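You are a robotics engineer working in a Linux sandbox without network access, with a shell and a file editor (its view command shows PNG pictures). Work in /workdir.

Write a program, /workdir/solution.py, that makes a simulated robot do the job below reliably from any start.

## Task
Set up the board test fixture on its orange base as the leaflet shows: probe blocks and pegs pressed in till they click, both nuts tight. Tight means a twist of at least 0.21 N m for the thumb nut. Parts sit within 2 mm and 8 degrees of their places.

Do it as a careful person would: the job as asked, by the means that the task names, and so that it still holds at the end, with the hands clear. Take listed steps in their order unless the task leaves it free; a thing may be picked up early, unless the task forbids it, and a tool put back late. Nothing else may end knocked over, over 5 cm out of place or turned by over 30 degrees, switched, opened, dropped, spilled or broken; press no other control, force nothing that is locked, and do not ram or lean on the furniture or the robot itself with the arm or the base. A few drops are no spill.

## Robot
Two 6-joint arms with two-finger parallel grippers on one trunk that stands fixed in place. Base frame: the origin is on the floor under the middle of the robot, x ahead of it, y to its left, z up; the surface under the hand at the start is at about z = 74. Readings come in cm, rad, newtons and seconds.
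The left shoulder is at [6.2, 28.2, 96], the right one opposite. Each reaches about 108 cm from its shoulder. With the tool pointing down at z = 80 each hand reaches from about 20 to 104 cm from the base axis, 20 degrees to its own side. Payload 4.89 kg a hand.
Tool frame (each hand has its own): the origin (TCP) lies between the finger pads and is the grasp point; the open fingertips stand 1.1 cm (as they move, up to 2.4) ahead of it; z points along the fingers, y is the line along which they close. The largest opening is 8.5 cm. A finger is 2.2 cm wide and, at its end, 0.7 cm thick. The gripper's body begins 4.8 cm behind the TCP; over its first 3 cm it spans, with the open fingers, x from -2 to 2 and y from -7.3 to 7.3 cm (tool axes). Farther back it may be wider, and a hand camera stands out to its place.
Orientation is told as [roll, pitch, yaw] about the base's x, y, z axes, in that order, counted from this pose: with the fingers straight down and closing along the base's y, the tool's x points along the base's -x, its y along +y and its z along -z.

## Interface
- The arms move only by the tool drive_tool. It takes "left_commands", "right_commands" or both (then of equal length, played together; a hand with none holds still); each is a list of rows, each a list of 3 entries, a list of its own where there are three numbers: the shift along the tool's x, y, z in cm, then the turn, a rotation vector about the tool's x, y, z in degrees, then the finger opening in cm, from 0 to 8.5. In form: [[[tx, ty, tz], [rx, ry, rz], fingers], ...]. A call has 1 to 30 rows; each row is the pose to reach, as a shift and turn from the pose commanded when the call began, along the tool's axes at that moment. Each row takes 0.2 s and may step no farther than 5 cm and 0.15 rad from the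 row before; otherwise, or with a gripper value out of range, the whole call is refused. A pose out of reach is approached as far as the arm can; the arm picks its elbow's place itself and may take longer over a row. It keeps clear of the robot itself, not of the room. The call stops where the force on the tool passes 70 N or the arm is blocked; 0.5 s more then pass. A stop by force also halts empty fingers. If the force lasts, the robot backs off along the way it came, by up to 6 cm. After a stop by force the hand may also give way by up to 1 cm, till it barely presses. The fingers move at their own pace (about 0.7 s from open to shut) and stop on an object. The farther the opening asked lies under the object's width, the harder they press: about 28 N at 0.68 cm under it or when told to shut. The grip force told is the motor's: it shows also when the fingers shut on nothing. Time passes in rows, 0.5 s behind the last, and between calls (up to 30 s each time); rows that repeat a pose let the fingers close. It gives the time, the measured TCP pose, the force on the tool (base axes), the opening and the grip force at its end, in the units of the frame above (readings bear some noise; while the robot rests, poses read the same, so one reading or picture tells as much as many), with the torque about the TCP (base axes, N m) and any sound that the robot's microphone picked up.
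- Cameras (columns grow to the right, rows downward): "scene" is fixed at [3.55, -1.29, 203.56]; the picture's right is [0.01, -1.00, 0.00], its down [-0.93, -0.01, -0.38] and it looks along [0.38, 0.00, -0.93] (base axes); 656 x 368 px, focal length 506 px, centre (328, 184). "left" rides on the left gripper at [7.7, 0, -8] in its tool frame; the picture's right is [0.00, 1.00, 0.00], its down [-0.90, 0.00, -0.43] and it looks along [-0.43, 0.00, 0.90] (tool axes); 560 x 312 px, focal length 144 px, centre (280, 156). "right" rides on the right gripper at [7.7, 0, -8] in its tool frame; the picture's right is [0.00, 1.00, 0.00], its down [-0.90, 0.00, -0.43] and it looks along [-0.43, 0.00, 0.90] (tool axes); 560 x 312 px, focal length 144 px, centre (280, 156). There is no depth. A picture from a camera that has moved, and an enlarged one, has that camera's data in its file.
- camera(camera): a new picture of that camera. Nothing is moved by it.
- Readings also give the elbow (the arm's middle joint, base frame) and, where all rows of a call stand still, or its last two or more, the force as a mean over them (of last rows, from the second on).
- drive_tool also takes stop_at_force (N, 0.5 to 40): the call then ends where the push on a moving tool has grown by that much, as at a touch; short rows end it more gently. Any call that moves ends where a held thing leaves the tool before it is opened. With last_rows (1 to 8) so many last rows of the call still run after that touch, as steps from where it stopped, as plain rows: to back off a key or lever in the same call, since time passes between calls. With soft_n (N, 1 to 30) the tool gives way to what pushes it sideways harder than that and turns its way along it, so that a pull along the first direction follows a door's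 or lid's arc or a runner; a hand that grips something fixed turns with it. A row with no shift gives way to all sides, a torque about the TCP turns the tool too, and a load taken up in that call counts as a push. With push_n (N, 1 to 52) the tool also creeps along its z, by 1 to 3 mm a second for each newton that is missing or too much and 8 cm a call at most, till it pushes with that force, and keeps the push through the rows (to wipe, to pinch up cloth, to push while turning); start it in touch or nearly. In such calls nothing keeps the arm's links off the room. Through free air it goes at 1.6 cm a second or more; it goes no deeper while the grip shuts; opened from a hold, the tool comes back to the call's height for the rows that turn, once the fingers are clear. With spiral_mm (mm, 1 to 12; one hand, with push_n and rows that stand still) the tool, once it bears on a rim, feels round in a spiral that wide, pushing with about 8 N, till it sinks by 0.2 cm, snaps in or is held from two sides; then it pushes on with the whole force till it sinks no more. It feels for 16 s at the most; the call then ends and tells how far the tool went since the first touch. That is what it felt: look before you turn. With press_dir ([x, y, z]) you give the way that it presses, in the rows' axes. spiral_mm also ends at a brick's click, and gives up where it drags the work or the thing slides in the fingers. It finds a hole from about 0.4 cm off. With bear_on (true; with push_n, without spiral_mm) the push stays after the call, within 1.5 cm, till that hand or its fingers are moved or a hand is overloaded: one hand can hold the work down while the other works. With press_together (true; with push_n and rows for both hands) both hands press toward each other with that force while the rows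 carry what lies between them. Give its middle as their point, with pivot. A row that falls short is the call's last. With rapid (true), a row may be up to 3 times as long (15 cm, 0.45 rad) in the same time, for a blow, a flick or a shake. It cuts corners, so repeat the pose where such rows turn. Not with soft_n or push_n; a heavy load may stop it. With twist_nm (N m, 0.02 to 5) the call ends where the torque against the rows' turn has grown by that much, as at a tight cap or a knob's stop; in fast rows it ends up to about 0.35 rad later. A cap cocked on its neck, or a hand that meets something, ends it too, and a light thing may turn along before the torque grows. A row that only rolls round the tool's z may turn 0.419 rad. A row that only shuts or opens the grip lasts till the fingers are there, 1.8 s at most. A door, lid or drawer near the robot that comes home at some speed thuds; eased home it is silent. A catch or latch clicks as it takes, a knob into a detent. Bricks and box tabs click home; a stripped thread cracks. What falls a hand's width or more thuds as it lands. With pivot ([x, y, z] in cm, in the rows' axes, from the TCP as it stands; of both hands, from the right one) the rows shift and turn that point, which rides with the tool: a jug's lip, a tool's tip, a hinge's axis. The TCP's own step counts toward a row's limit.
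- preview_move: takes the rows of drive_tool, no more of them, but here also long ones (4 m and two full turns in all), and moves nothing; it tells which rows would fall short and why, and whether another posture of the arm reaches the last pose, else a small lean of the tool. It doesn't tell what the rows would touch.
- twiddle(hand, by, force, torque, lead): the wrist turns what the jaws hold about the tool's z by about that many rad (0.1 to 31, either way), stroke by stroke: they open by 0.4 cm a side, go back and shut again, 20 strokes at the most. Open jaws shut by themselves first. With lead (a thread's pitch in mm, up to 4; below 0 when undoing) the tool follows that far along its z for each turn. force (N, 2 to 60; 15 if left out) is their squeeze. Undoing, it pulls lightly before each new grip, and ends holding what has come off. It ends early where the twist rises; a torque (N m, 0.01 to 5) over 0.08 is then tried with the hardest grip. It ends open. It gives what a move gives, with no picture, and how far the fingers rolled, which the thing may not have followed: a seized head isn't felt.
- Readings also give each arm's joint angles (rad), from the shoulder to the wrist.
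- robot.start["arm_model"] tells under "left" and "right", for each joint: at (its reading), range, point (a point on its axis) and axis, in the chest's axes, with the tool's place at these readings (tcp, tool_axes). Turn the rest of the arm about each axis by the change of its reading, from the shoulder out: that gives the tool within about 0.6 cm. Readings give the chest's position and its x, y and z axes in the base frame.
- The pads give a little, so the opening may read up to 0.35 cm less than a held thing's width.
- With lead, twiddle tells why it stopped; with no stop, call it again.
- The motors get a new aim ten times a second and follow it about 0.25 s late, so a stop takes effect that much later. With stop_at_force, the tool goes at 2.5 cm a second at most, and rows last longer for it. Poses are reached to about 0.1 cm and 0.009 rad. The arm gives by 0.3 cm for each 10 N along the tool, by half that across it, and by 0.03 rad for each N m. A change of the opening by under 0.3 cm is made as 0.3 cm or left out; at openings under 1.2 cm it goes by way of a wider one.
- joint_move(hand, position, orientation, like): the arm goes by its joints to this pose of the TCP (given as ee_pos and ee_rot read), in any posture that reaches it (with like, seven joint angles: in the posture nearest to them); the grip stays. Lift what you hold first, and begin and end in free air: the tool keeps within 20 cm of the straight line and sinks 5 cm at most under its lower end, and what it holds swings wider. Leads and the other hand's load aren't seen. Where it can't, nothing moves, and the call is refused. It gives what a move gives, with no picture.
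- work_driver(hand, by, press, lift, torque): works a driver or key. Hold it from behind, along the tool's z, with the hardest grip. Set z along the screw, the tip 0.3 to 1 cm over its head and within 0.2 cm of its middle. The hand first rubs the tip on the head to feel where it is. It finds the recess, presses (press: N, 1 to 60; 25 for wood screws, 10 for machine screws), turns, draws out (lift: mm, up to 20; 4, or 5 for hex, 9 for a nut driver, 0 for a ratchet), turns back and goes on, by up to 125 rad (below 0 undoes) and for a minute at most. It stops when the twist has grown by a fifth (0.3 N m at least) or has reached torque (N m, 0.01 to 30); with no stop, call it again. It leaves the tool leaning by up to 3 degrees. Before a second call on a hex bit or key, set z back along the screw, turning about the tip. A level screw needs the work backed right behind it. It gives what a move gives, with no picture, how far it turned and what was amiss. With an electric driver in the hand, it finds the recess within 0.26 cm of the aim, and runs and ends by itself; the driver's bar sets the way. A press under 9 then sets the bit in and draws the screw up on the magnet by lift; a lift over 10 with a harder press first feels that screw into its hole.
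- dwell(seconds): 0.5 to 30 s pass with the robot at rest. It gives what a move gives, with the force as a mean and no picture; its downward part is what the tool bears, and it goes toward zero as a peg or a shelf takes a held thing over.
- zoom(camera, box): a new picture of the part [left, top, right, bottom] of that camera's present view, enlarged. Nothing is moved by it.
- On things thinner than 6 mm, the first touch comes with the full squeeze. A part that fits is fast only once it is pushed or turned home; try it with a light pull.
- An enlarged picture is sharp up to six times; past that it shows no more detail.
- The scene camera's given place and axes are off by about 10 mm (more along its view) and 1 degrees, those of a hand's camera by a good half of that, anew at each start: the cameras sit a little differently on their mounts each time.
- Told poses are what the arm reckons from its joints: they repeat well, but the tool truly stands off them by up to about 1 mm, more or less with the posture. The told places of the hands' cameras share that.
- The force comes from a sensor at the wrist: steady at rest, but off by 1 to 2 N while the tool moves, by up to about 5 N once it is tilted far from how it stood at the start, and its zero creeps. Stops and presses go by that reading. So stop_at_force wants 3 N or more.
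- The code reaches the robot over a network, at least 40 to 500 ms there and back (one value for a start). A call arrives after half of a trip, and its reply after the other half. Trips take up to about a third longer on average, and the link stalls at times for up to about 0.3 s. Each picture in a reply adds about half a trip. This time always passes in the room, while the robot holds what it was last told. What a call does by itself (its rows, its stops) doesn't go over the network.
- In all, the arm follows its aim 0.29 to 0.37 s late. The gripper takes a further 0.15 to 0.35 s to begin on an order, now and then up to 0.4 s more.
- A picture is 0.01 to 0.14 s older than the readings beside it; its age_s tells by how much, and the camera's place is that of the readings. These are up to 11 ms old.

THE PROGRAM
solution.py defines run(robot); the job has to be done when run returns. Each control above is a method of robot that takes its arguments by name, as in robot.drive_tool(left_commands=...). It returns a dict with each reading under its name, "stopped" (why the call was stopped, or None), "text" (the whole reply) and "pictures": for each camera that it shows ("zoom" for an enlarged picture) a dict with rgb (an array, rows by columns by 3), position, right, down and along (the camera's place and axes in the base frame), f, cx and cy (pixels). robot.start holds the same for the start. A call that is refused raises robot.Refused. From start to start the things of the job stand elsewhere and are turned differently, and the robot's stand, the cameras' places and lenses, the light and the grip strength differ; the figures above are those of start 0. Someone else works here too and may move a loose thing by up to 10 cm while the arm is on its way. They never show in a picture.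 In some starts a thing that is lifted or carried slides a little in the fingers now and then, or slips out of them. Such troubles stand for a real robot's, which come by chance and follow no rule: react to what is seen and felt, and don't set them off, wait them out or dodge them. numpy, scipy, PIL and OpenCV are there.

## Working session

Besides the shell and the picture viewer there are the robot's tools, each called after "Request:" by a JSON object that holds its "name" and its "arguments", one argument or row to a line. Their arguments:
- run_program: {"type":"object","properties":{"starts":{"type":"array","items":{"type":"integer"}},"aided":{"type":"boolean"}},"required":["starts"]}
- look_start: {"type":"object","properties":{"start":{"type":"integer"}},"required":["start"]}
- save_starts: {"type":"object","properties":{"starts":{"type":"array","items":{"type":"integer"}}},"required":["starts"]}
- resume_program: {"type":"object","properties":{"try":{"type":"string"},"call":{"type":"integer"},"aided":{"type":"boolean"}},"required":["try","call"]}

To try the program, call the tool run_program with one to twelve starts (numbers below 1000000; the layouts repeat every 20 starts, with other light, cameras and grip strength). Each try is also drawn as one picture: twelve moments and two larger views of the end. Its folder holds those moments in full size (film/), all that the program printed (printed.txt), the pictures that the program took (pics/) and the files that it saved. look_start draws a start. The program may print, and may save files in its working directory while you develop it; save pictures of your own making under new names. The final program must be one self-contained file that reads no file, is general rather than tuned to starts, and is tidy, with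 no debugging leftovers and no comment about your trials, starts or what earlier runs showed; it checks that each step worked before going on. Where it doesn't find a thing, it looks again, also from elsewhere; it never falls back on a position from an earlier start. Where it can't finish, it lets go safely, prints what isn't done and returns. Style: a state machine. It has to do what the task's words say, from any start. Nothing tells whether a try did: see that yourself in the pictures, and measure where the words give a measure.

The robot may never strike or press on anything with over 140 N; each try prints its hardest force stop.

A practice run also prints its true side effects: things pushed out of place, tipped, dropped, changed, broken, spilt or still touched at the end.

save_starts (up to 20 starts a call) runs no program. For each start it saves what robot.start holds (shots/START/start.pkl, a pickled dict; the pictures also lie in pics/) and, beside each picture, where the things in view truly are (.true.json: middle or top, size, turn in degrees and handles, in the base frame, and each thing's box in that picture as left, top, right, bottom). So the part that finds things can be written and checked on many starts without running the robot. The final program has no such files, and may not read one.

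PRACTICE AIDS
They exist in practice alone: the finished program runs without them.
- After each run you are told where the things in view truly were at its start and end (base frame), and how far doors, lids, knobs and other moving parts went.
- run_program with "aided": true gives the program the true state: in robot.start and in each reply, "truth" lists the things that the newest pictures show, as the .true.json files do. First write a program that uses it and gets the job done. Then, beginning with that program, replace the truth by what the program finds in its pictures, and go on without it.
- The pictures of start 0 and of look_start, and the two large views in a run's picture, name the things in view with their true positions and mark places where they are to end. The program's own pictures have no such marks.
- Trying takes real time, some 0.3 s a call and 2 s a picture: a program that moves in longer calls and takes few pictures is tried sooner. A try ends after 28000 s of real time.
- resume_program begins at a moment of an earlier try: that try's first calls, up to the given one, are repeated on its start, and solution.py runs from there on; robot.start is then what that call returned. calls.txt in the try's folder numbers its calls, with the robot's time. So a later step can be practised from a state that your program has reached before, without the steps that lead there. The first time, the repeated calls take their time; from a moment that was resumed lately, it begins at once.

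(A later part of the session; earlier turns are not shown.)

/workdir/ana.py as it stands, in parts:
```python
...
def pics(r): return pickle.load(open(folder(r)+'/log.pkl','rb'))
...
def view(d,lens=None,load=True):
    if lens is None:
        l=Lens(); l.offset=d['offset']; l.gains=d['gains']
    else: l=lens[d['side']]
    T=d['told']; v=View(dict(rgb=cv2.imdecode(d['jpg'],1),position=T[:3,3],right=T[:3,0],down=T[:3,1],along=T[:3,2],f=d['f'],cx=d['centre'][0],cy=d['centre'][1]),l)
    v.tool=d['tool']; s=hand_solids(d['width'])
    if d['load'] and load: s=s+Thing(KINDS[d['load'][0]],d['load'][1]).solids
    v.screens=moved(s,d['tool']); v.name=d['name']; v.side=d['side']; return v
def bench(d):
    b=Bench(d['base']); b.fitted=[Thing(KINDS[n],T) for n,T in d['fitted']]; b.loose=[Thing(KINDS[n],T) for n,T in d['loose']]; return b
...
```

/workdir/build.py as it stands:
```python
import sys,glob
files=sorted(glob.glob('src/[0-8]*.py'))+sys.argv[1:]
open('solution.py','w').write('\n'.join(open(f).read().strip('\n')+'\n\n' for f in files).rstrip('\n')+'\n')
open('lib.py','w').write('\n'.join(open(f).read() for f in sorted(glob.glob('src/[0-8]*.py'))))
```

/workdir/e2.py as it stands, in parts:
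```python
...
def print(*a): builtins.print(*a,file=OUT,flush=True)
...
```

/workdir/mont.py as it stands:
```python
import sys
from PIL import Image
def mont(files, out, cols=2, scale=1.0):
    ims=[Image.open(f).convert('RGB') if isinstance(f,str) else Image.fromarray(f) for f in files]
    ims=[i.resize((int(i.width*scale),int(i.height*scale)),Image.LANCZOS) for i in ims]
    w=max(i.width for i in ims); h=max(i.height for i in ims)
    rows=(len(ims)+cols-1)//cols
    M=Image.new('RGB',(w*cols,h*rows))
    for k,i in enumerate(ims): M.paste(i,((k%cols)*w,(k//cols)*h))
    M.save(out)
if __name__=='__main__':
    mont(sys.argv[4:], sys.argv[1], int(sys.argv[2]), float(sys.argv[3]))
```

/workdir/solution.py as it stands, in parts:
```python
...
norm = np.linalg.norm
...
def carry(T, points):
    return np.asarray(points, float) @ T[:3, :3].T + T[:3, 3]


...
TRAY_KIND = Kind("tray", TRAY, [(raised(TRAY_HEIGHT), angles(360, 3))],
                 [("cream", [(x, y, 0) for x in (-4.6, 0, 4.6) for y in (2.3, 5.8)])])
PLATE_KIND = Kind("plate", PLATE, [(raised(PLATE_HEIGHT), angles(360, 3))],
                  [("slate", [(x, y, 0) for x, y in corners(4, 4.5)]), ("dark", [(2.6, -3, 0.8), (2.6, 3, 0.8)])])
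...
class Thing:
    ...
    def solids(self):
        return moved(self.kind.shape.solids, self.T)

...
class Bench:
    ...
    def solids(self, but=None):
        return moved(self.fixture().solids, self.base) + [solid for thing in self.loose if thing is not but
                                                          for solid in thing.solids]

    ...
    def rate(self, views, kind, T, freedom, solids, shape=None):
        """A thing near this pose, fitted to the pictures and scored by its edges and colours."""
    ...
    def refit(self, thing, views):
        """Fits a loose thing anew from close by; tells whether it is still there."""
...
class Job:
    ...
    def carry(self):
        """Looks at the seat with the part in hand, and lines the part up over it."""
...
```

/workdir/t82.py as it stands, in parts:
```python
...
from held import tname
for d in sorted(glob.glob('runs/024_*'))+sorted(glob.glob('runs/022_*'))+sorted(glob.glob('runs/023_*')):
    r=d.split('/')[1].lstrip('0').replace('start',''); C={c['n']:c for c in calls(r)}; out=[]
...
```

```bash
cd /workdir && cat src/30_find.py; cat ana.py sh.py; grep -n "^== " runs/024_start75/log.txt | sed -n '55,90p'
```

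```text
# ---------------------------------------------------------------- finding the parts

# Each colour as ramps: its hue with the spread, then saturation and value as (none, full) or (none, full, full, none).
COLOURS = {"red": ((358, 12), (0.2, 0.4), (0.15, 0.3)),
           "orange": ((21, 11), (0.2, 0.4), (0.15, 0.3)),
           "yellow": ((47, 13), (0.2, 0.4), (0.15, 0.3)),
           "green": ((135, 32), (0.2, 0.4), (0.15, 0.3)),
           "blue": ((220, 25), (0.2, 0.4), (0.15, 0.3)),
           "reddish": ((3, 20), (0.1, 0.3), (0.1, 0.2)),
           "cream": ((42, 30), (0.02, 0.07, 0.3, 0.45), (0.45, 0.7)),
           "white": (None, (-1, 0, 0.2, 0.35), (0.7, 1.0)),
           "slate": (None, (-1, 0, 0.15, 0.3), (-1, 0, 0.95, 1.15)),
           "dark": (None, (-1, 0), (-1, 0, 0.62, 0.85)),
           "metal": (None, (-1, 0, 0.12, 0.22), (0.5, 0.7))}


def likeness(rgb, colour):
    """From 0 to 1: how much the values look like a named colour."""
    hsv = cv2.cvtColor(np.maximum(rgb, 1e-4).astype(np.float32).reshape(1, -1, 3), cv2.COLOR_RGB2HSV).reshape(rgb.shape)
    hue, *ramps = COLOURS[colour]
    like = 1.0 if hue is None else np.clip(1.5 - np.abs((hsv[..., 0] - hue[0] + 180) % 360 - 180) / hue[1], 0, 1)
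    for k, ramp in enumerate(ramps, 1):
        like = like * np.interp(hsv[..., k], ramp, (0, 1, 1, 0)[:len(ramp)])
    return like


def balance(views, base):
    """Takes a camera's colour cast and exposure out, by the bench around the base."""
    grid = np.array([(x, y, 0) for x in range(-20, 12) for y in range(-34, 36)]) + (*base[:2, 3], TABLE_Z)
    colours = np.vstack([view.colours(grid[view.shows(grid)]) for view in views if view.shows(grid).any()])
    tints = colours / np.maximum(colours.mean(1, keepdims=True), 0.01)
    off = norm(tints - np.median(tints, 0), axis=1)
    views[0].lens.gains *= (0.97, 1.01, 1.02) / np.median(colours[off <= max(0.05, np.percentile(off, 20))], 0)


def blobs(mask, least=1):
    """Middles and areas of a mask's patches."""
    _, _, stats, middles = cv2.connectedComponentsWithStats(mask.astype(np.uint8))
    keep = stats[1:, 4] >= least
    return middles[1:][keep] + 0.5, stats[1:, 4][keep]


def colour_spots(view, colour, z, low, high):
    """Places at height z of the patches of a colour whose area lies between low and high (cm2)."""
    middles, areas = blobs(likeness(view.image(), colour) > 0.5, 3)
    spots = []
    for uv, area in zip(middles, areas):
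        if view.ray(uv)[2] < -0.3:
            p, px, py = view.on_level(uv + np.array([[0, 0], [1, 0], [0, 1]]), z)
            if low < area * norm(np.cross(px - p, py - p)) < high:
                spots.append(p)
    return spots


def find_base(view, table):
    """The base's pose from its coloured slot marks, or None."""
    z = table + BASE_HEIGHT
    spots = {colour: colour_spots(view, colour, z, 1.5, 9) for colour in ("green", "blue", "yellow")}
    marks = {colour: [(x + i, y + j, 0) for i, j in corners(0.62, 1.15)] for colour, (x, y) in SLOTS.items()}
    marks["orange"] = [(x, y, 0) for x in (-6, -3, 0, 3, 6, 9.5) for y in (-4.5, 4.5)]
    best, best_score = None, 0.6
    for one, other in itertools.combinations(spots, 2):
        own = np.subtract(SLOTS[other], SLOTS[one])
        for a, b in itertools.product(spots[one], spots[other]):
            if abs(norm(b - a) / norm(own) - 1) < 0.2:
                yaw = math.atan2(b[1] - a[1], b[0] - a[0]) - math.atan2(own[1], own[0])
                T = pose((a + b) / 2 - turn_z(yaw) @ np.r_[np.add(SLOTS[one], SLOTS[other]) / 2, 0], turn_z(yaw))
                score = np.mean([likeness(view.colours(carry(T, p)), colour).mean() for colour, p in marks.items()])
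                if score > best_score:
                    best, best_score = T, score
    if best is None:
        return None
    return fit([view], BASE, best, (3, 3, 1, 0, 0, 0.5), reaches=(0.6, 0.4, 0.25, 0.15))[0]


class Chart:
    """A grid over a part of the bench, on which pictures are laid as seen from above."""

    def __init__(self, low, high, pitch=0.15):
        self.low, self.high, self.pitch = np.array(low[:2], float), np.array(high[:2], float), pitch
        x, y = (np.arange(low[k], high[k], pitch) for k in (0, 1))
        self.xy = np.stack(np.meshgrid(x, y, indexing="ij"), -1)
        self.size = self.xy.shape[:2]

    def cells(self, points):
        return np.round((np.asarray(points)[..., :2] - self.low) / self.pitch).astype(int)

    def covers(self, points):
        """The cells under the points' hull."""
        mask = np.zeros(self.size, np.uint8)
        cv2.fillConvexPoly(mask, cv2.convexHull(self.cells(points)[:, ::-1].astype(np.int32)), 1)
        return mask > 0

    def part(self, points, margin):
        """The chart of so much of this one as lies around some points."""
        points = np.clip(points[:, :2], self.low, self.high)
        return Chart(np.maximum(points.min(0) - margin, self.low), np.minimum(points.max(0) + margin, self.high))

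    def layers(self, views, z, solids):
        """For each view that shows some of the level z: its window, colours and weights."""
        points = np.dstack([self.xy, np.full(self.size, z)])
        coarse = points[::5, ::5]
        for view in views:
            seen = view.shows(coarse.reshape(-1, 3), solids, 6).reshape(coarse.shape[:2])
            if seen.sum() > 20:
                weight = seen * (unit(view.eye - coarse)[..., 2] ** 2 * view.f / norm(view.eye - coarse, axis=-1)) ** 2
                weight = cv2.erode(weight.astype(np.float32), np.ones((2, 2)))
                i, j = np.nonzero(seen)
                window = np.s_[5 * i.min():5 * i.max() + 1, 5 * j.min():5 * j.max() + 1]
                yield window, view.colours(points[window]), weight.repeat(5, 0).repeat(5, 1)[window]

    def mosaic(self, views, z, solids):
        """The colours on the level z, and which cells were seen."""
        colours, total = np.zeros(self.size + (3,), np.float32), np.zeros(self.size, np.float32)
        for window, layer, weight in self.layers(views, z, solids):
            colours[window] += layer * weight[..., None] ** 2
            total[window] += weight ** 2
        return colours / np.maximum(total, 1e-6)[..., None], total > 0

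    def patches(self, mask, least):
        """The places of each patch of the mask that is at least so large (cm2), the largest first."""
        count, labels, stats, _ = cv2.connectedComponentsWithStats(mask.astype(np.uint8))
        order = sorted(range(1, count), key=lambda k: -stats[k, 4])
        return [self.xy[labels == k] for k in order if stats[k, 4] * self.pitch ** 2 >= least]

    def spots(self, views, z, solids, colour):
        """The small patches of a colour on the level z that stand out from their surroundings, the boldest first."""
        odd, total = np.zeros(self.size), np.zeros(self.size)
        for window, colours, weight in self.layers(views, z, solids):
            image = (150 * np.sqrt(colours)).clip(0, 255).astype(np.uint8)
            more = (image - cv2.medianBlur(image, 35).astype(float)) / 30
            boldness = np.maximum(more.mean(2) * (-1 if colour == "dark" else 1), 3 * more.std(2))
            odd[window] += weight * likeness(colours, colour) * boldness.clip(0, 1)
            total[window] += weight
        odd /= np.maximum(total, 1e-6)
        mask = cv2.morphologyEx((odd > 0.5).astype(np.uint8), cv2.MORPH_OPEN, np.ones((3, 3)))
        patches = [points for points in self.patches(mask, 1.0) if np.ptp(points, axis=0).max() < 6]
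        patches.sort(key=lambda points: -odd[tuple(self.cells(points).T)].mean())
        return [np.r_[points.mean(0), z] for points in patches]

    def edge_field(self, views, z, solids, colour):
        """The edges on the level z, chiefly those by a colour, as complex numbers: strength, and twice the normal's angle."""
        field, total = np.zeros(self.size, np.complex64), np.zeros(self.size, np.float32)
        for window, colours, weight in self.layers(views, z, solids):
            image = cv2.GaussianBlur(np.sqrt(colours + 0.02), (0, 0), 0.6)
            slope = cv2.Sobel(image, cv2.CV_32F, 0, 1) + 1j * cv2.Sobel(image, cv2.CV_32F, 1, 0)
            edge = (slope ** 2).mean(2)
            step = np.sqrt(np.abs(edge)) / 3
            near = 0.4 + 0.6 * cv2.dilate(likeness(colours, colour), np.ones((7, 7)))
            field[window] += weight * near * edge / (9 * (step + 1e-6) * (step + 0.05))
            total[window] += weight
        return field / np.maximum(total, 1e-6)


def centred(kind, rest):
    """The resting pose with the thing's middle over the origin."""
    return shifted(rest, -carry(rest, kind.shape.middle) * (1, 1, 0))


def sweep(chart, views, kind, rest, yaws, support, solids, count):
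    """The poses that best match the pictures' edges, of a thing that rests as given at any place and yaw on a support."""
    shape, chart, ground = kind.shape, chart.part(support.corners(), 3), support.corners()[:, 2].max()
    middle = carry(rest, shape.middle)
    edges = shape.outline(carry(inverse(rest), middle + (0, 0.01, 500)))
    points, tangents = carry(rest, edges[:, :3]), edges[:, 3:] @ rest[:3, :3].T
    level = np.median(points[:, 2])
    keep = (np.abs(points[:, 2] - level) < 0.7) & (np.abs(tangents[:, 2]) < 0.9)
    points, angles = points[keep] - middle, np.arctan2(tangents[keep, 1], tangents[keep, 0])
    size = [fft.next_fast_len(n) for n in chart.size]
    spectrum = fft.fft2(chart.edge_field(views, ground + level, solids, kind.marks[0][0]), size)
    best, best_yaw = np.zeros(size, np.float32), np.zeros(size, np.float32)
    for yaw in yaws:
        pattern = np.zeros(size, np.complex64)
        cells = np.round((points @ turn_z(yaw).T)[:, :2] / chart.pitch).astype(int) % size
        np.add.at(pattern, tuple(cells.T), -np.exp(2j * (angles + yaw)) / len(angles))
        score = fft.ifft2(spectrum * fft.fft2(pattern).conj()).real
        best_yaw[score > best] = yaw
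        best = np.maximum(best, score)
    best = best[:chart.size[0], :chart.size[1]] * chart.covers(support.corners())
    peaks = np.argwhere((best == cv2.dilate(best, np.ones((7, 7)))) & (best > 0.12))
    return [flat(*chart.xy[i, j], ground, best_yaw[i, j]) @ centred(kind, rest)
            for i, j in peaks[np.argsort(-best[tuple(peaks.T)])][:count]]


def best_views(views, point, count):
    """The views that show a point largest."""
    showing = [view for view in views if view.shows(point, margin=12)[0]]
    return sorted(showing, key=lambda view: norm(view.eye - point) / view.f)[:count]


def colour_match(views, kind, T, solids):
    """From 0 to 1: how well the kind's colours show at this pose."""
    matches = []
    for colour, own in kind.marks:
        points = carry(T, own)
        seen = [(view, view.shows(points, solids)) for view in views]
        likes = [np.maximum(likeness(view.colours(points[shown]), colour), 0.7 * view.glares(points[shown])).mean()
                 for view, shown in seen if shown.any()]
        matches.append(np.mean(sorted(likes)[len(likes) // 2:]) if likes else 0.5)
    return float(np.mean(matches))


def contrast(views, kind, T):
    """How much the middle of a thing at this pose differs in colour from what is all round it."""
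    contrasts = []
    for view in views:
        uv = view.project(carry(T, kind.shape.edges[:, :3]))
        hull, scale = cv2.convexHull(uv.astype(np.float32))[:, 0], view.scale(T[:3, 3])
        rim = np.vstack([np.linspace(a, b, 1 + int(3 * norm(b - a) / scale), endpoint=False)
                         for a, b in zip(hull, np.roll(hull, 1, 0))])
        outside = sample(view.image(), rim + 0.45 * scale * unit(rim - hull.mean(0)))
        inside = view.colours(carry(T, np.outer(np.linspace(-0.9, 0.9, 7), UP) + kind.shape.middle))
        contrasts.append(np.percentile(norm(np.sqrt(outside) - np.sqrt(inside).mean(0), axis=1), 20))
    return float(np.mean(contrasts)) if contrasts else 0.0


def edge_match(views, shape, T, solids):
    """From 0 to 1: how well the shape's edges show at this pose; less where most of them are out of sight."""
    strengths, in_sight = [], 0.0
    for view in views:
        points, tangents = view.outline(shape, T, solids)
        if len(points) >= 6:
            strengths.append(view.edge_strength(*view.normals(points, tangents), 1.0))
            in_sight = max(in_sight, len(points) / len(shape.outline(carry(inverse(T), view.eye))))
    return float(np.concatenate(strengths).mean()) * min(1.0, in_sight / 0.6) ** 2 if strengths else 0.0


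def board_guesses(views):
    """Poses of the board, at any tilt, from the corners of its green; glare may hide one end."""
    for view in views:
        image = view.image()
        green = (likeness(image, "green") > 0.5) & (image[..., 1] - image[..., 2] > 0.4 * (image[..., 1] - image[..., 0]))
        green = cv2.morphologyEx(green.astype(np.uint8), cv2.MORPH_CLOSE, np.ones((5, 5)))
        for contour in cv2.findContours(green, cv2.RETR_EXTERNAL, cv2.CHAIN_APPROX_SIMPLE)[0]:
            hull = cv2.convexHull(contour)
            if len(hull) < 4 or cv2.contourArea(contour) < max(300, 0.4 * cv2.contourArea(hull)):
                continue
            uv = cv2.approxPolyN(hull.astype(np.float32), 4).reshape(-1, 2) + 0.5
            if len(uv) != 4 or view.ray(uv)[:, 2].max() > -0.2:
                continue
            places = view.on_level(uv, TABLE_Z + 2)
            sides = np.roll(places, -1, 0) - places
            order = np.arange(4) if np.cross(sides[0], sides[1])[2] < 0 else np.arange(4)[::-1]
            if norm(places[order[1]] - places[order[0]]) > norm(places[order[2]] - places[order[1]]):
                order = np.roll(order, 1)
            if not 35 < norm(np.cross(sides[0], sides[1])) < 140:
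                continue
            rays = ((uv[order] - view.centre) / view.f).astype(float)
            for low, high in ((-6.8, 6.8), (-4.5, 6.8), (-6.8, 4.5)):
                own = np.array([(high, 2.8, 0), (high, -2.8, 0), (low, -2.8, 0), (low, 2.8, 0)])
                for spin, shift in zip(*cv2.solvePnPGeneric(own, rays, np.eye(3), None, flags=cv2.SOLVEPNP_IPPE)[1:3]):
                    T = view.T @ pose(shift.ravel(), turn(spin))
                    if np.isfinite(T).all() and tilt_of(T) < 0.9 and -3 < T[2, 3] - TABLE_Z < 11:
                        T, share = fit([view], BOARD, T, ANY_WAY, reaches=(0.5, 0.35, 0.2, 0.1))
                        if share > 0.55 and tilt_of(T) < 0.9 and angle_between(view.eye - T[:3, 3], T[:3, 2]) < 1.2:
                            yield T
import sys,pickle,glob,numpy as np,cv2
from lib import *
from mont import mont
np.set_printoptions(precision=2,suppress=True,linewidth=190)
KINDS = {k.name: k for k in [BASE_KIND, TRAY_KIND, PLATE_KIND, POST_KIND, BOARD_KIND, SLEEVE_KIND, BRIDGE_KIND, NUT_KIND, PEG_KIND, *BLOCK_KINDS.values()]}
def folder(r): return sorted(glob.glob(f"runs/{int(str(r).split(chr(95))[0]):03d}_start"+(str(r).split(chr(95))[1] if chr(95) in str(r) else "*")))[0]
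def pics(r): return pickle.load(open(folder(r)+'/log.pkl','rb'))
def calls(r): return pickle.load(open(folder(r)+'/calls.pkl','rb'))
def P(T): return f"{T[:3,3]} yaw {np.degrees(yaw_of(T)):.1f} tilt {np.degrees(tilt_of(T)):.1f}"
def view(d,lens=None,load=True):
    if lens is None:
        l=Lens(); l.offset=d['offset']; l.gains=d['gains']
    else: l=lens[d['side']]
    T=d['told']; v=View(dict(rgb=cv2.imdecode(d['jpg'],1),position=T[:3,3],right=T[:3,0],down=T[:3,1],along=T[:3,2],f=d['f'],cx=d['centre'][0],cy=d['centre'][1]),l)
    v.tool=d['tool']; s=hand_solids(d['width'])
    if d['load'] and load: s=s+Thing(KINDS[d['load'][0]],d['load'][1]).solids
    v.screens=moved(s,d['tool']); v.name=d['name']; v.side=d['side']; return v
def bench(d):
    b=Bench(d['base']); b.fitted=[Thing(KINDS[n],T) for n,T in d['fitted']]; b.loose=[Thing(KINDS[n],T) for n,T in d['loose']]; return b
def draw(v,items=(),sc=1,txt=None,solids=()):
    im=cv2.resize(np.ascontiguousarray(v.rgb),None,fx=sc,fy=sc,interpolation=cv2.INTER_CUBIC)
    for sh,T in items:
        Pp,_=v.outline(sh,T,solids)
        for u in v.project(Pp): cv2.circle(im,(int(u[0]*sc),int(u[1]*sc)),1,(255,0,255),-1)
    cv2.putText(im,txt or getattr(v,'name',''),(3,12),0,0.45,(255,255,0),1)
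    return im
import sys,pickle,glob,numpy as np,cv2
from mont import mont
from ana import folder; run=folder(sys.argv[1])
LOG=pickle.load(open(run+'/log.pkl','rb'))
cols=int(sys.argv[2]); sc=float(sys.argv[3])
sel=sys.argv[4:]
ims=[]
for k,d in enumerate(LOG):
    if not sel or str(k) in sel or d['name'] in sel or any('-' in s and s[0].isdigit() and int(s.split('-')[0])<=k<=int(s.split('-')[1]) for s in sel):
        im=np.ascontiguousarray(d['rgb'] if 'rgb' in d else cv2.imdecode(d['jpg'],1)).copy(); cv2.putText(im,f"{k} {d['name']}",(3,14),0,0.55,(255,255,0),1); ims.append(im)
print(len(LOG),len(ims)); mont(ims,'v/a.png',cols,sc)
361:== seat [board 8] t=375 cpu=37 call=228
368:== check [board 8] t=384 cpu=37 call=234
371:== choose [sleeve 9] t=384 cpu=37 call=235
373:== locate [sleeve 9] t=384 cpu=38 call=235
381:== pick [sleeve 9] t=392 cpu=39 call=239
387:== carry [sleeve 9] t=400 cpu=39 call=244
392:== seat [sleeve 9] t=404 cpu=39 call=247
402:== check [sleeve 9] t=427 cpu=39 call=256
405:== choose [sleeve 10] t=427 cpu=39 call=257
407:== locate [sleeve 10] t=427 cpu=40 call=257
415:== pick [sleeve 10] t=434 cpu=40 call=261
422:== carry [sleeve 10] t=443 cpu=40 call=267
427:== seat [sleeve 10] t=448 cpu=41 call=270
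435:== check [sleeve 10] t=468 cpu=41 call=277
438:== choose [bridge 11] t=468 cpu=41 call=278
440:== locate [bridge 11] t=468 cpu=41 call=278
448:== pick [bridge 11] t=474 cpu=41 call=282
454:== carry [bridge 11] t=483 cpu=42 call=287
459:== seat [bridge 11] t=488 cpu=42 call=290
471:== check [bridge 11] t=518 cpu=42 call=301
478:== survey [bridge 11] t=520 cpu=42 call=304
515:== choose [bridge 11] t=546 cpu=69 call=329
517:== locate [bridge 11] t=546 cpu=69 call=329
526:== survey [bridge 11] t=581 cpu=69 call=334
581:== recover [bridge 11] t=604 cpu=75 call=359
585:== survey [bridge 11] t=615 cpu=75 call=362
635:== recover [bridge 11] t=634 cpu=79 call=382
639:== survey [bridge 11] t=643 cpu=79 call=385
694:== recover [bridge 11] t=666 cpu=84 call=410
698:== survey [bridge 11] t=676 cpu=84 call=413
753:== recover [bridge 11] t=695 cpu=88 call=438
757:== survey [bridge 11] t=704 cpu=88 call=441
807:== recover [bridge 11] t=721 cpu=92 call=461
811:== survey [bridge 11] t=729 cpu=92 call=464
866:== recover [bridge 11] t=751 cpu=97 call=489
870:== finish [bridge 11] t=760 cpu=97 call=492
```

```bash
cd /workdir && awk '/^ +#[0-9]+ /{n=substr($1,2)+0} n>=301 && n<=345' runs/024_start75/log.txt | cut -c1-260
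```

```text
      #301 drive_tool 3  t=518 r p=[66.18  1.54 89.49] F=[0.5 0.2 0.2] Mz=-0.02 w=6.16 g=0 
== check [bridge 11] t=518 cpu=42 call=301
      #302 pic 77 right
    misfit: None bridge [66.11  1.26 83.4 ] yaw -147.1 tilt 0.0 score 0.38
      #303 drive_tool 5  t=520 r p=[71.89 -3.3  95.14] F=[0.7 0.  0.5] Mz=0.02 w=6.16 g=0 
      #304 pic 78 right
    misfit: None bridge [66.11  1.26 83.4 ] yaw -147.1 tilt 0.0 score 0.35
!! The bridge isn't in its place; looking for it.
== survey [bridge 11] t=520 cpu=42 call=304
      #305 drive_tool 16  t=525 r p=[ 37.79 -49.84 104.09] F=[0.5 0.1 0.5] Mz=0.00 w=6.16 g=0 
      #306 drive_tool 11  t=529 r p=[ 47.9  -36.78  97.98] F=[0.1 0.3 0.7] Mz=0.01 w=6.16 g=0 
      #307 pic 79 left
      #308 pic 80 right
      #309 drive_tool 3  t=531 r p=[ 58.86 -36.8   97.97] F=[0.7 0.2 0.3] Mz=-0.01 w=6.16 g=0 
      #310 pic 81 left
      #311 pic 82 right
      #312 drive_tool 3  t=534 r p=[ 69.86 -36.75  97.96] F=[0.6 0.1 0. ] Mz=-0.01 w=6.16 g=0 
      #313 pic 83 left
      #314 pic 84 right
      #315 drive_tool 3  t=536 r p=[ 80.73 -36.81  98.04] F=[0.8 0.4 0.3] Mz=0.00 w=6.16 g=0 
      #316 pic 85 left
      #317 pic 86 right
      #318 drive_tool 5  t=539 r p=[ 80.74 -16.77  97.99] F=[0.9 0.2 0.3] Mz=0.01 w=6.16 g=0 
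      #319 pic 87 left
      #320 pic 88 right
      #321 drive_tool 3  t=542 r p=[ 69.87 -16.82  97.94] F=[0.5 0.  0.5] Mz=0.01 w=6.16 g=0 
      #322 pic 89 left
      #323 pic 90 right
      #324 drive_tool 3  t=544 r p=[ 58.76 -16.84  97.97] F=[1.4 0.1 0.9] Mz=-0.01 w=6.16 g=0 
      #325 pic 91 left
      #326 pic 92 right
      #327 drive_tool 3  t=546 r p=[ 47.85 -16.78  97.95] F=[0.6 0.  0.7] Mz=0.01 w=6.16 g=0 
      #328 pic 93 left
      #329 pic 94 right
    follow_base: False [66.11  1.26 77.2 ] yaw -147.1 tilt 0.0
    take_stock: 
        tray [59.22 26.58 77.9 ] yaw 1.8 tilt 0.0 0.89
        bridge [55.03 49.61 76.8 ] yaw 0.1 tilt 0.0 0.39
        plate [ 53.19 -19.68  74.8 ] yaw 0.2 tilt 0.0 0.65
        nut [ 40.44 -25.58  75.4 ] yaw -7.3 tilt 0.0 0.85
        nut [41.98 -5.56 75.4 ] yaw 2.4 tilt 0.0 0.80
        peg [47.15 38.27 74.87] yaw -134.9 tilt 83.0 0.72
        peg [76.77 37.64 74.87] yaw 118.4 tilt 83.0 0.71
        peg [43.03  2.04 74.87] yaw 150.2 tilt 83.0 0.69
        peg [40.69 14.05 74.87] yaw -43.5 tilt 83.0 0.63
== choose [bridge 11] t=546 cpu=69 call=329
    plan: True left bridge at [55.03 49.61 76.3 ] tilt 0 w 5.2 open 7.4 cost 0.69 final True [66.1   1.31 83.4 ]
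== locate [bridge 11] t=546 cpu=69 call=329
      #330 drive_tool 11  t=577 r p=[ 38.01 -49.97 104.  ] F=[0.8 0.6 0.4] Mz=0.01 w=6.16 g=0 
      #331 drive_tool 9  t=579 l p=[57.5  42.74 88.58] F=[ 0.  -0.4  1.8] Mz=0.02 w=2.17 g=0 
      #332 pic 95 left
    refit: False bridge [55.03 49.61 76.8 ] yaw 0.1 tilt 0.0 score 0.39
      #333 drive_tool 4  t=581 l p=[57.44 56.69 88.57] F=[-0.4 -0.6  0.9] Mz=0.02 w=2.17 g=0 
      #334 pic 96 left
    refit: False bridge [55.03 49.61 76.8 ] yaw 0.1 tilt 0.0 score 0.39
!! The bridge is not where it was seen; looking again.
== survey [bridge 11] t=581 cpu=69 call=334
      #335 drive_tool 10  t=584 l p=[ 38.    49.94 104.  ] F=[-0.5  0.1  0.3] Mz=0.03 w=2.17 g=0 
      #336 drive_tool 8  t=588 l p=[44.82 17.27 98.04] F=[-0.4  0.6  0.9] Mz=0.03 w=2.17 g=0 
      #337 pic 97 left
      #338 pic 98 right
      #339 drive_tool 3  t=590 l p=[54.87 17.39 97.95] F=[-1.2  0.4  0.7] Mz=0.03 w=2.17 g=0 
      #340 pic 99 left
      #341 pic 100 right
      #342 drive_tool 3  t=593 l p=[65.65 17.35 98.  ] F=[-0.4  0.   0.7] Mz=0.03 w=2.17 g=0 
      #343 pic 101 left
      #344 pic 102 right
      #345 drive_tool 3  t=595 l p=[75.84 17.37 97.97] F=[-0.8 -0.1  0.3] Mz=0.02 w=2.17 g=0 
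```

```bash
cd /workdir && awk '/^ +#[0-9]+ /{n=substr($1,2)+0} n>=287 && n<=301' runs/024_start75/log.txt | cut -c1-300; python sh.py 24_75 2 1.3 76 77 78 93
```

```text
      #287 drive_tool 5  t=483 r p=[49.29  2.9  79.5 ] F=[ 0.3  0.1 -2.4] Mz=-0.01 w=5.21 g=26 
== carry [bridge 11] t=483 cpu=42 call=287
      #288 drive_tool 11  t=486 r p=[61.6  11.63 92.31] F=[ 0.3  0.1 -2. ] Mz=0.01 w=5.21 g=27 
      #289 pic 76 right
    follow_base: True [66.11  1.26 77.2 ] yaw -147.1 tilt 0.0
      #290 drive_tool 5  t=488 r p=[66.02  1.16 88.16] F=[ 0.2  0.  -2. ] Mz=0.02 w=5.21 g=26 
== seat [bridge 11] t=488 cpu=42 call=290
      #291 drive_tool 1  t=490 r p=[66.12  1.23 87.98] F=[ 0.5 -0.2 -1.5] Mz=0.00 w=5.21 g=27 
      #292 drive_tool 23 {'stop_at_force': 7} t=493 r p=[66.13  1.27 86.44] F=[ 0.4  0.3 -0.4] Mz=0.03 w=5.21 g=27 stopped in row 14 (right hand): force; 
      #293 drive_tool 2 {'push_n': 8, 'spiral_mm': 4} t=499 r p=[66.28  1.32 85.96] F=[ 1.4  0.3 -0.6] Mz=-0.01 w=5.21 g=27 the right tool went since the first touch: [0.14, 0.06, -0.47]|stopped in row 2 (right hand): it sank and bears again, or is held from two sides; 
      #294 drive_tool 2 {'stop_at_force': 7} t=500 r p=[66.2   1.36 85.98] F=[ 0.3  1.9 -1.6] Mz=0.17 w=5.21 g=27 
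      #295 drive_tool 10 {'stop_at_force': 7} t=502 r p=[66.2   1.35 85.98] F=[ 0.6  0.8 -2.7] Mz=0.03 w=5.21 g=27 stopped in row 3 (right hand): force; 
      #296 drive_tool 2 {'push_n': 8, 'spiral_mm': 4} t=507 r p=[66.2   1.53 85.86] F=[ 1.7  1.6 -2. ] Mz=-0.21 w=5.21 g=27 the right tool went since the first touch: [-0.01, 0.17, -0.1]|stopped in row 2 (right hand): it sank and bears again, or is held from two sides; 
      #297 drive_tool 9 {'stop_at_force': 7} t=508 r p=[66.2   1.53 85.86] F=[ 0.8  0.5 -1.5] Mz=0.01 w=5.21 g=27 stopped in row 3 (right hand): force; 
      #298 drive_tool 2 {'push_n': 8, 'spiral_mm': 4} t=514 r p=[66.19  1.55 85.87] F=[ 0.5  0.3 -1.6] Mz=0.08 w=5.21 g=27 the right tool went since the first touch: [-0.01, 0.02, 0.01]|stopped in row 2 (right hand): it sank and bears again, or is held from two sides; 
      #299 drive_tool 1  t=515 r p=[66.19  1.55 85.87] F=[-0.1  0.8 -1.9] Mz=0.09 w=5.21 g=27 
      #300 drive_tool 1  t=516 r p=[66.19  1.56 85.87] F=[0.4 0.1 0.3] Mz=0.01 w=6.16 g=0 
      #301 drive_tool 3  t=518 r p=[66.18  1.54 89.49] F=[0.5 0.2 0.2] Mz=-0.02 w=6.16 g=0 
== check [bridge 11] t=518 cpu=42 call=301
185 4
```

View /workdir/v/a.png

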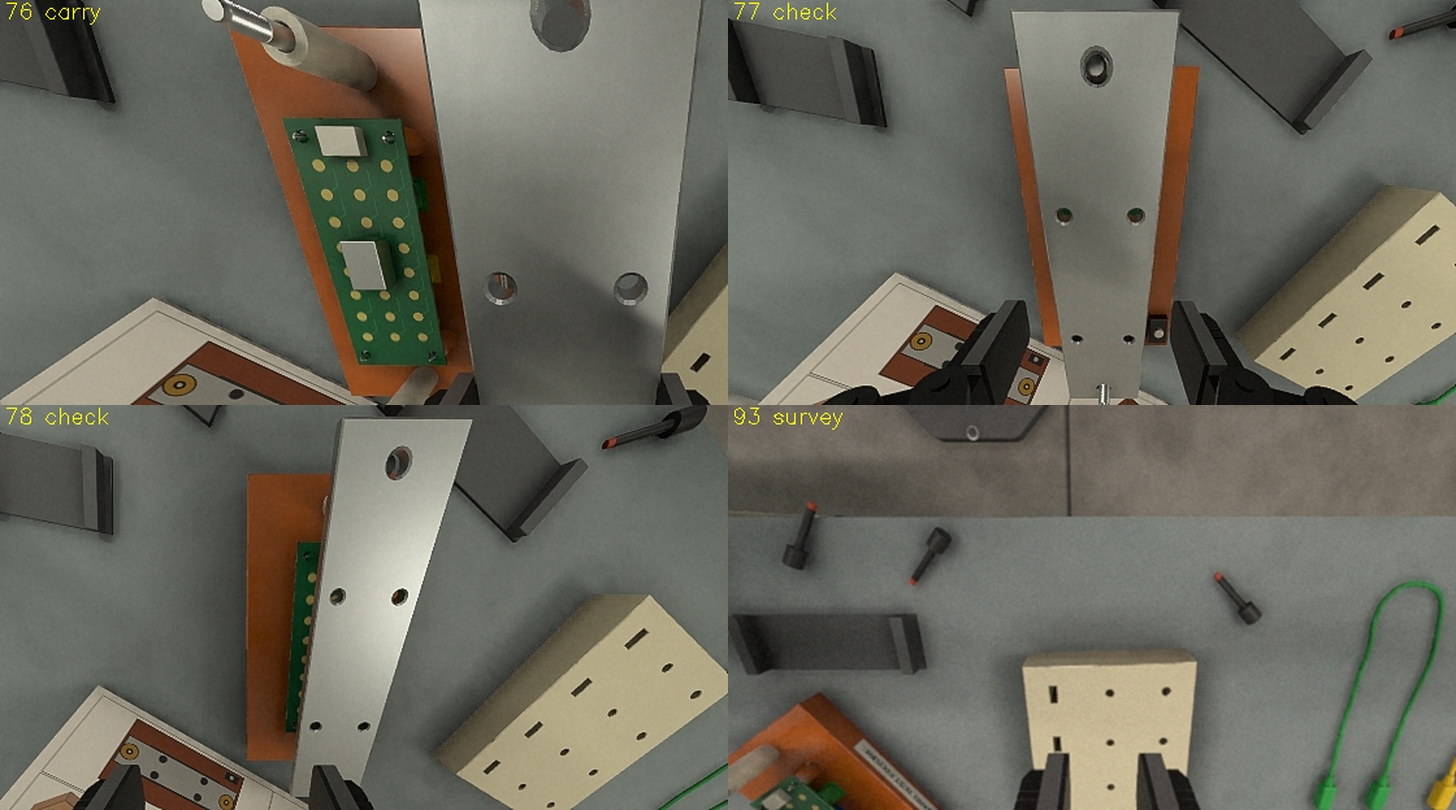

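```bash
cd /workdir && grep -h "misfit:.*\(bridge\|board\)" runs/02[1-4]_*/log.txt | awk '{print $3, $NF, substr($2,1,5)}' | sort | awk '{printf "%s %s %s; ", $1,$2,$3} END{print ""}'; echo; awk '/^ +#[0-9]+ /{n=substr($1,2)+0} {print}' runs/024_start77/log.txt | grep -n -B12 -A6 "no place to look" | head -60 | cut -c1-200
```

```text
board 0.38 None; board 0.38 None; board 0.39 None; board 0.48 0.768; board 0.49 0.052; board 0.50 0.428; board 0.52 0.098; board 0.52 0.446; board 0.52 0.489; board 0.54 0.517; board 0.54 0.550; board 0.55 0.056; board 0.55 0.061; board 0.55 0.080; board 0.57 0.063; board 0.58 0.056; board 0.60 0.116; board 0.65 0.371; board 0.67 0.084; board 0.67 0.388; board 0.68 0.110; board 0.68 0.429; board 0.68 0.479; board 0.69 0.053; board 0.69 0.086; board 0.69 0.389; board 0.70 0.105; board 0.71 0.089; board 0.72 0.105; board 0.81 0.141; board 0.84 0.213; board 0.85 0.049; board 0.85 0.050; board 0.85 0.111; board 0.86 0.094; board 0.87 0.087; board 0.88 0.069; board 0.88 0.073; board 0.88 0.075; board 0.88 0.100; board 0.89 0.083; bridge 0.35 None; bridge 0.38 None; bridge 0.69 0.159; bridge 0.71 0.067; bridge 0.71 0.075; bridge 0.71 0.078; bridge 0.73 0.053; bridge 0.73 0.090; bridge 0.77 0.042; bridge 0.77 0.105; bridge 0.77 0.180; bridge 0.81 0.121; bridge 0.83 0.031; bridge 0.83 0.063; bridge 0.83 0.083; bridge 0.84 0.103; bridge 0.84 0.115; bridge 0.85 0.077; bridge 0.85 0.111; bridge 0.85 0.160; bridge 0.87 0.038; bridge 0.87 0.085; bridge 0.87 0.124; bridge 0.88 0.073; bridge 0.88 0.126; 

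629-      #408 drive_tool 2  t=1044 l p=[54.77 10.4  90.82] F=[-0.3 -0.2 -0.2] Mz=-0.02 w=0.00 g=28 
630-== check [peg 15] t=1044 cpu=48 call=408
631-      #409 drive_tool 1  t=1046 l p=[54.77 10.39 90.81] F=[-0.3 -0.6 -0.1] Mz=-0.03 w=3.00 g=0 
632-      #410 pic 93 left
633-    misfit: 0.23962213523723003 peg [54.93 10.46 85.  ] yaw -45.1 tilt 0.0 score 0.79
634-      #411 drive_tool 4  t=1049 l p=[57.95  3.76 95.16] F=[ 0.  -0.3 -0.3] Mz=0.00 w=3.00 g=0 
635-      #412 pic 94 left
636-    misfit: 0.08250781470139924 peg [54.86 10.38 84.82] yaw -45.0 tilt 0.0 score 0.79
637-== choose [peg 16] t=1049 cpu=49 call=412
638-    plan: True right peg at [32.34 30.73 74.56] tilt 30 w 1.4 open 2.6 cost 0.83 final True [58.18  2.51 84.8 ]
639-== locate [peg 16] t=1049 cpu=49 call=412
640-      #413 drive_tool 20  t=1056 l p=[ 38.05  49.89 104.06] F=[-0.8 -0.6  0.5] Mz=-0.03 w=3.00 g=0 
641:!! locate: there is no place to look from
642-== recover [peg 16] t=1056 cpu=49 call=413
643-      #414 dwell 0 {'seconds': 1.0} t=1058 r p=[ 37.88 -49.92 103.96] F=[0.5 0.6 0.5] Mz=-0.01 w=4.12 g=0 
644-      #415 drive_tool 1  t=1059 r p=[ 37.88 -49.92 103.96] F=[0.5 0.3 0.4] Mz=-0.01 w=4.12 g=0 
645-      #416 drive_tool 3  t=1060 r p=[ 37.86 -49.93 107.57] F=[0.2 0.4 0.1] Mz=-0.02 w=4.12 g=0 
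646-== survey [peg 16] t=1060 cpu=49 call=416
647-      #417 drive_tool 3  t=1062 r p=[ 38.   -49.99 104.04] F=[0.4 0.4 0.5] Mz=0.00 w=4.12 g=0 
--
670-      #440 pic 109 left
671-      #441 pic 110 right
672-    follow_base: True [56.5   6.37 77.2 ] yaw -44.6 tilt 0.0
673-    take_stock: 
674-        tray [48.47 28.61 77.9 ] yaw -2.2 tilt 0.0 0.88
675-        plate [ 43.06 -14.41  74.8 ] yaw 0.0 tilt 0.0 0.50
676-        peg [31.35 28.42 74.87] yaw 66.9 tilt 83.0 0.78
677-        peg [55.86 42.23 74.87] yaw -160.9 tilt 83.0 0.75
678-== choose [peg 16] t=1083 cpu=61 call=441
679-    plan: True right peg at [32.32 30.7  74.56] tilt 30 w 1.4 open 2.6 cost 2.64 final True [58.2   2.43 84.8 ]
680-== locate [peg 16] t=1083 cpu=61 call=441
681-      #442 drive_tool 8  t=1098 l p=[ 37.88  50.01 104.05] F=[ 0.3 -0.5  0.3] Mz=-0.01 w=3.00 g=0 
682:!! locate: there is no place to look from
683-== recover [peg 16] t=1098 cpu=61 call=442
684-      #443 dwell 0 {'seconds': 1.0} t=1100 r p=[ 38.17 -11.46  98.01] F=[0.7 0.4 0.1] Mz=0.01 w=4.12 g=0 
685-      #444 drive_tool 1  t=1101 r p=[ 38.18 -11.46  98.01] F=[1.  0.7 0.1] Mz=0.02 w=4.12 g=0 
686-      #445 drive_tool 3  t=1102 r p=[ 38.15 -11.51 101.63] F=[ 0.7  0.7 -0.1] Mz=-0.01 w=4.12 g=0 
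687-== survey [peg 16] t=1102 cpu=61 call=445
688-      #446 drive_tool 11  t=1106 r p=[ 37.85 -49.91 104.05] F=[0.7 0.9 0.4] Mz=0.00 w=4.12 g=0 
--
711-      #469 pic 125 left
712-      #470 pic 126 right
713-    follow_base: True [56.53  6.4  77.2 ] yaw -44.4 tilt 0.0
714-    take_stock: 
715-        tray [48.44 28.63 77.9 ] yaw -2.2 tilt 0.0 0.87
716-        plate [ 43.33 -14.52  74.8 ] yaw -0.0 tilt 0.0 0.54
717-        peg [31.33 28.44 74.87] yaw 66.8 tilt 83.0 0.76
718-        peg [55.79 42.21 74.87] yaw -161.1 tilt 83.0 0.73
719-== choose [peg 16] t=1124 cpu=73 call=470
720-    plan: True right peg at [32.31 30.72 74.56] tilt 30 w 1.4 open 2.6 cost 4.59 final True [58.25  2.46 84.8 ]
721-== locate [peg 16] t=1124 cpu=74 call=470
722-      #471 drive_tool 5  t=1138 l p=[ 38.05  50.05 104.06] F=[ 0.3 -0.1 -0.5] Mz=-0.03 w=3.00 g=0 
723:!! locate: there is no place to look from
724-== recover [peg 16] t=1138 cpu=74 call=471
725-      #472 dwell 0 {'seconds': 1.0} t=1140 r p=[35.27  1.39 98.04] F=[ 0.6  0.4 -0.1] Mz=0.00 w=4.12 g=0 
726-      #473 drive_tool 1  t=1141 r p=[35.27  1.39 98.04] F=[ 0.5  0.1 -0.3] Mz=0.00 w=4.12 g=0 
727-      #474 drive_tool 3  t=1142 r p=[ 35.21   1.42 101.65] F=[ 0.7  0.9 -0.2] Mz=-0.02 w=4.12 g=0 
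728-== survey [peg 16] t=1142 cpu=74 call=474
729-      #475 drive_tool 14  t=1146 r p=[ 37.87 -49.97 103.86] F=[0.8 0.9 0.5] Mz=0.00 w=4.12 g=0 
--
```

```bash
cd /workdir && grep -B26 -A3 "missed the nut" runs/024_start71/log.txt | cut -c1-220; for s in 63 72 67; do grep -B3 -A1 "within reach" runs/024_start$s/log.txt | cut -c1-200; done
```

```text
      #287 drive_tool 2 {'push_n': 8, 'spiral_mm': 4} t=502 r p=[53.85  8.07 86.5 ] F=[-0.2 -1.2 -0.3] Mz=-0.08 w=5.19 g=37 the right tool went since the first touch: [-0.01, 0.1, -0.58]|stopped in row 2 (right hand): it
      #288 drive_tool 2 {'stop_at_force': 7} t=504 r p=[53.83  8.04 86.6 ] F=[-1.  -0.9  0.3] Mz=0.20 w=5.19 g=36 
      #289 drive_tool 11 {'stop_at_force': 7} t=506 r p=[53.75  8.05 85.51] F=[-0.5 -0.2 -0.9] Mz=0.03 w=5.19 g=37 stopped in row 7 (right hand): force; 
      #290 drive_tool 2 {'push_n': 8, 'spiral_mm': 4} t=512 r p=[53.63  8.06 84.53] F=[ 0.5 -0.9 -2.2] Mz=0.00 w=5.19 g=37 the right tool went since the first touch: [-0.14, -0.01, -1.0]|stopped in row 2 (right hand): it
      #291 drive_tool 1 {'stop_at_force': 7} t=513 r p=[53.63  8.07 84.53] F=[-0.6 -0.8  0.1] Mz=-0.01 w=5.19 g=37 
      #292 drive_tool 1  t=514 r p=[53.63  8.06 84.53] F=[ 0.1 -0.7 -2.8] Mz=0.03 w=5.19 g=37 
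      #293 drive_tool 1  t=515 r p=[53.63  8.06 84.53] F=[-0.2 -0.9  0. ] Mz=0.01 w=6.15 g=0 
      #294 drive_tool 3  t=517 r p=[53.63  8.05 88.1 ] F=[-1.1 -0.9 -0.3] Mz=-0.03 w=6.15 g=0 
== check [bridge 11] t=517 cpu=41 call=294
      #295 pic 77 right
    misfit: 0.16095083224551182 bridge [53.69  7.99 83.4 ] yaw -90.0 tilt 0.0 score 0.85
== choose [nut 12] t=517 cpu=41 call=295
    plan: True right nut at [66.55 -0.99 74.7 ] tilt 0 w 2.8 open 4.0 cost 0.10 final True [53.83 17.09 85.4 ]
== locate [nut 12] t=517 cpu=42 call=295
      #296 drive_tool 4  t=519 r p=[59.65  1.76 86.76] F=[-0.7 -0.1  0.3] Mz=-0.02 w=6.15 g=0 
      #297 pic 78 right
    refit: True nut [66.54 -1.   75.4 ] yaw 12.8 tilt 0.0 score 0.72
    plan: True right nut at [66.54 -1.   74.7 ] tilt 0 w 2.8 open 4.0 cost 0.06 final True [53.83 17.09 85.4 ]
      #298 drive_tool 5  t=522 r p=[66.49 -1.   80.23] F=[-0.4 -0.7  0.8] Mz=-0.02 w=4.03 g=0 
      #299 pic 79 right
    refit: True nut [66.53 -1.   75.4 ] yaw 12.8 tilt 0.0 score 0.37
== pick [nut 12] t=522 cpu=43 call=299
      #300 drive_tool 1  t=524 r p=[66.59 -1.01 79.72] F=[ 0.1 -1.1  0.3] Mz=0.00 w=4.03 g=0 
      #301 drive_tool 7 {'stop_at_force': 8} t=527 r p=[66.53 -0.99 76.62] F=[-0.3 -0.6  1.2] Mz=-0.01 w=4.03 g=0 
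      #302 drive_tool 1  t=528 r p=[66.52 -0.99 76.62] F=[-0.5 -0.6  1.1] Mz=0.00 w=4.03 g=0 
      #303 drive_tool 1  t=530 r p=[66.52 -0.99 76.62] F=[-0.5 -0.7  1.2] Mz=0.00 w=0.00 g=26 
!! pick: the fingers missed the nut
== recover [nut 12] t=530 cpu=43 call=303
      #304 dwell 0 {'seconds': 1.0} t=531 r p=[66.52 -0.99 76.62] F=[-0.5 -0.5  1.1] Mz=-0.01 w=0.00 g=26 
      #305 drive_tool 1  t=533 r p=[66.52 -0.99 76.62] F=[-0.3 -0.7  1.3] Mz=-0.01 w=4.00 g=0 
    misfit: 0.07666142080069503 sleeve [52.78 -5.84 82.39] yaw 177.7 tilt 0.0 score 0.77
== choose [bridge 11] t=484 cpu=54 call=279
    plan: False
!! No bridge is within reach; looking again.
== survey [bridge 11] t=484 cpu=54 call=279
    misfit: 0.10291472039016356 sleeve [51.26 -6.45 82.48] yaw -87.7 tilt 0.0 score 0.79
== choose [bridge 11] t=458 cpu=41 call=274
    plan: False
!! No bridge is within reach; looking again.
== survey [bridge 11] t=458 cpu=41 call=274
    misfit: 0.13789317972920104 post [55.74 -3.   77.08] yaw -90.1 tilt 0.0 score 0.76
== choose [board 8] t=374 cpu=47 call=200
    plan: False
!! No board is within reach; looking again.
== survey [board 8] t=374 cpu=47 call=200
--
== choose [peg 16] t=1243 cpu=167 call=482
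    plan: False
    plan: False
!! No peg is within reach; looking again.
== survey [peg 16] t=1243 cpu=168 call=482
--
    misfit: 0.1532925382614773 peg [52.01 -1.04 84.92] yaw -90.1 tilt 0.0 score 0.73
== choose [peg 17] t=1359 cpu=183 call=541
    plan: False
!! No peg is within reach; looking again.
== survey [peg 17] t=1359 cpu=184 call=541
```

```bash
cd /workdir && python sh.py 24_71 2 1.2 78 79; grep -h "refit: True" runs/02[2-4]_*/log.txt | awk '{print $3=="red"||$3=="yellow"||$3=="blue"||$3=="green"?"block":$3, $NF}' | sort -k2 -n | head -40 | tr '\n' ';'
```

```text
126 2
nut 0.28;post 0.29;post 0.29;post 0.30;post 0.30;post 0.30;block 0.32;post 0.32;post 0.33;post 0.34;block 0.35;post 0.35;post 0.35;post 0.35;post 0.36;nut 0.37;post 0.37;post 0.37;post 0.37;post 0.37;post 0.37;post 0.38;nut 0.39;post 0.39;post 0.39;post 0.39;post 0.40;post 0.40;post 0.41;post 0.41;post 0.42;block 0.43;block 0.43;post 0.43;post 0.43;block 0.44;block 0.44;block 0.44;post 0.44;post 0.44;
```

View /workdir/v/a.png

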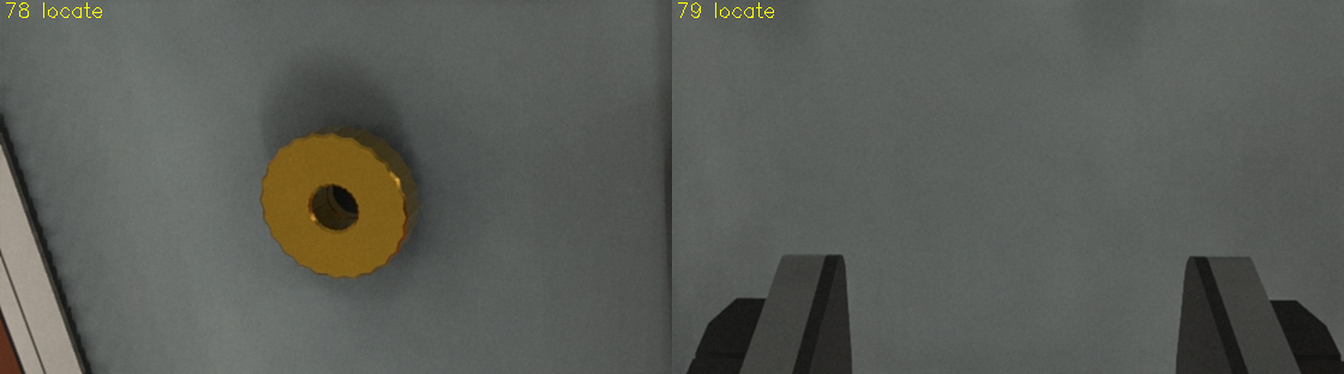

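```bash
cd /workdir && python build.py >/dev/null && cp solution.py /tmp/clean_now.py && cat > t83.py <<'E'
from ana import *
R=[]
for d in (sorted(glob.glob('runs/024_*'))+sorted(glob.glob('runs/023_*')))[int(sys.argv[1])::2]:
    r=d.split('/')[1].lstrip('0').replace('start',''); L=pics(r); k=0
    while k<len(L):
        if L[k]['name']!='locate': k+=1; continue
        e=k
        while e<len(L) and L[e]['name']=='locate': e+=1
        if e-k==2 and e<len(L):
            b=bench(L[e-1]); vs=[view(p) for p in L[k:e]]; tool=L[e-1]['tool']
            th=min(b.loose,key=lambda t:norm(t.middle-carry(tool,(0,0,5)))+100*(t.kind in(TRAY_KIND,PLATE_KIND)))
            ok=b.refit(th,vs); sol=b.solids(th)
            own=b.rate(vs[-1:],th.kind,th.T,(.05,.05,.05,0,0,0),sol).score
            R.append((own,th.score,ok,th.kind.name,r,e-1,L[e]['name']))
        k=e
for x in sorted(R)[:16]: print(f"{x[0]:.2f} {x[1]:.2f}",*x[2:])
print(len(R))
E
cat two.sh; bash two.sh t83.py
```

```text
(OMP_NUM_THREADS=1 python $1 0 $2 > /tmp/a.txt 2>&1 & OMP_NUM_THREADS=1 python $1 1 $2 > /tmp/b.txt 2>&1; wait); cat /tmp/a.txt /tmp/b.txt
0.00 0.37 True nut 24_71 79 survey
0.42 0.61 True peg 24_66 93 carry
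0.42 0.59 True peg 24_74 100 carry
0.47 0.58 True post 24_63 58 carry
0.48 0.57 True post 24_63 44 carry
0.49 0.59 True post 23_45 236 survey
0.50 0.60 True post 24_66 52 carry
0.50 0.63 True post 23_45 214 survey
0.51 0.62 True nut 24_60 77 carry
0.52 0.52 True post 23_40 113 carry
0.52 0.54 True post 23_40 121 carry
0.53 0.71 True peg 24_74 92 carry
0.54 0.57 True post 23_43 100 carry
0.54 0.59 True post 23_43 104 carry
0.54 0.51 True post 23_49 82 carry
0.55 0.81 True board 23_40 135 carry
152
0.00 1.00 False sleeve 24_79 102 survey
0.01 1.00 False bridge 24_75 96 survey
0.02 1.00 False post 23_41 146 survey
0.02 1.00 False sleeve 23_59 106 survey
0.07 1.00 False blue block 23_51 54 survey
0.42 0.61 True peg 24_72 107 carry
0.45 0.65 True peg 24_64 86 carry
0.46 0.47 True post 24_64 53 carry
0.46 0.56 True post 23_41 82 carry
0.46 0.63 True peg 24_61 93 carry
0.46 0.60 True peg 23_55 280 carry
0.48 0.49 True post 24_64 49 carry
0.48 0.64 True peg 24_72 111 carry
0.49 0.80 True blue block 24_79 54 survey
0.49 0.70 True peg 24_67 119 carry
0.50 0.56 True post 23_46 157 survey
136
```

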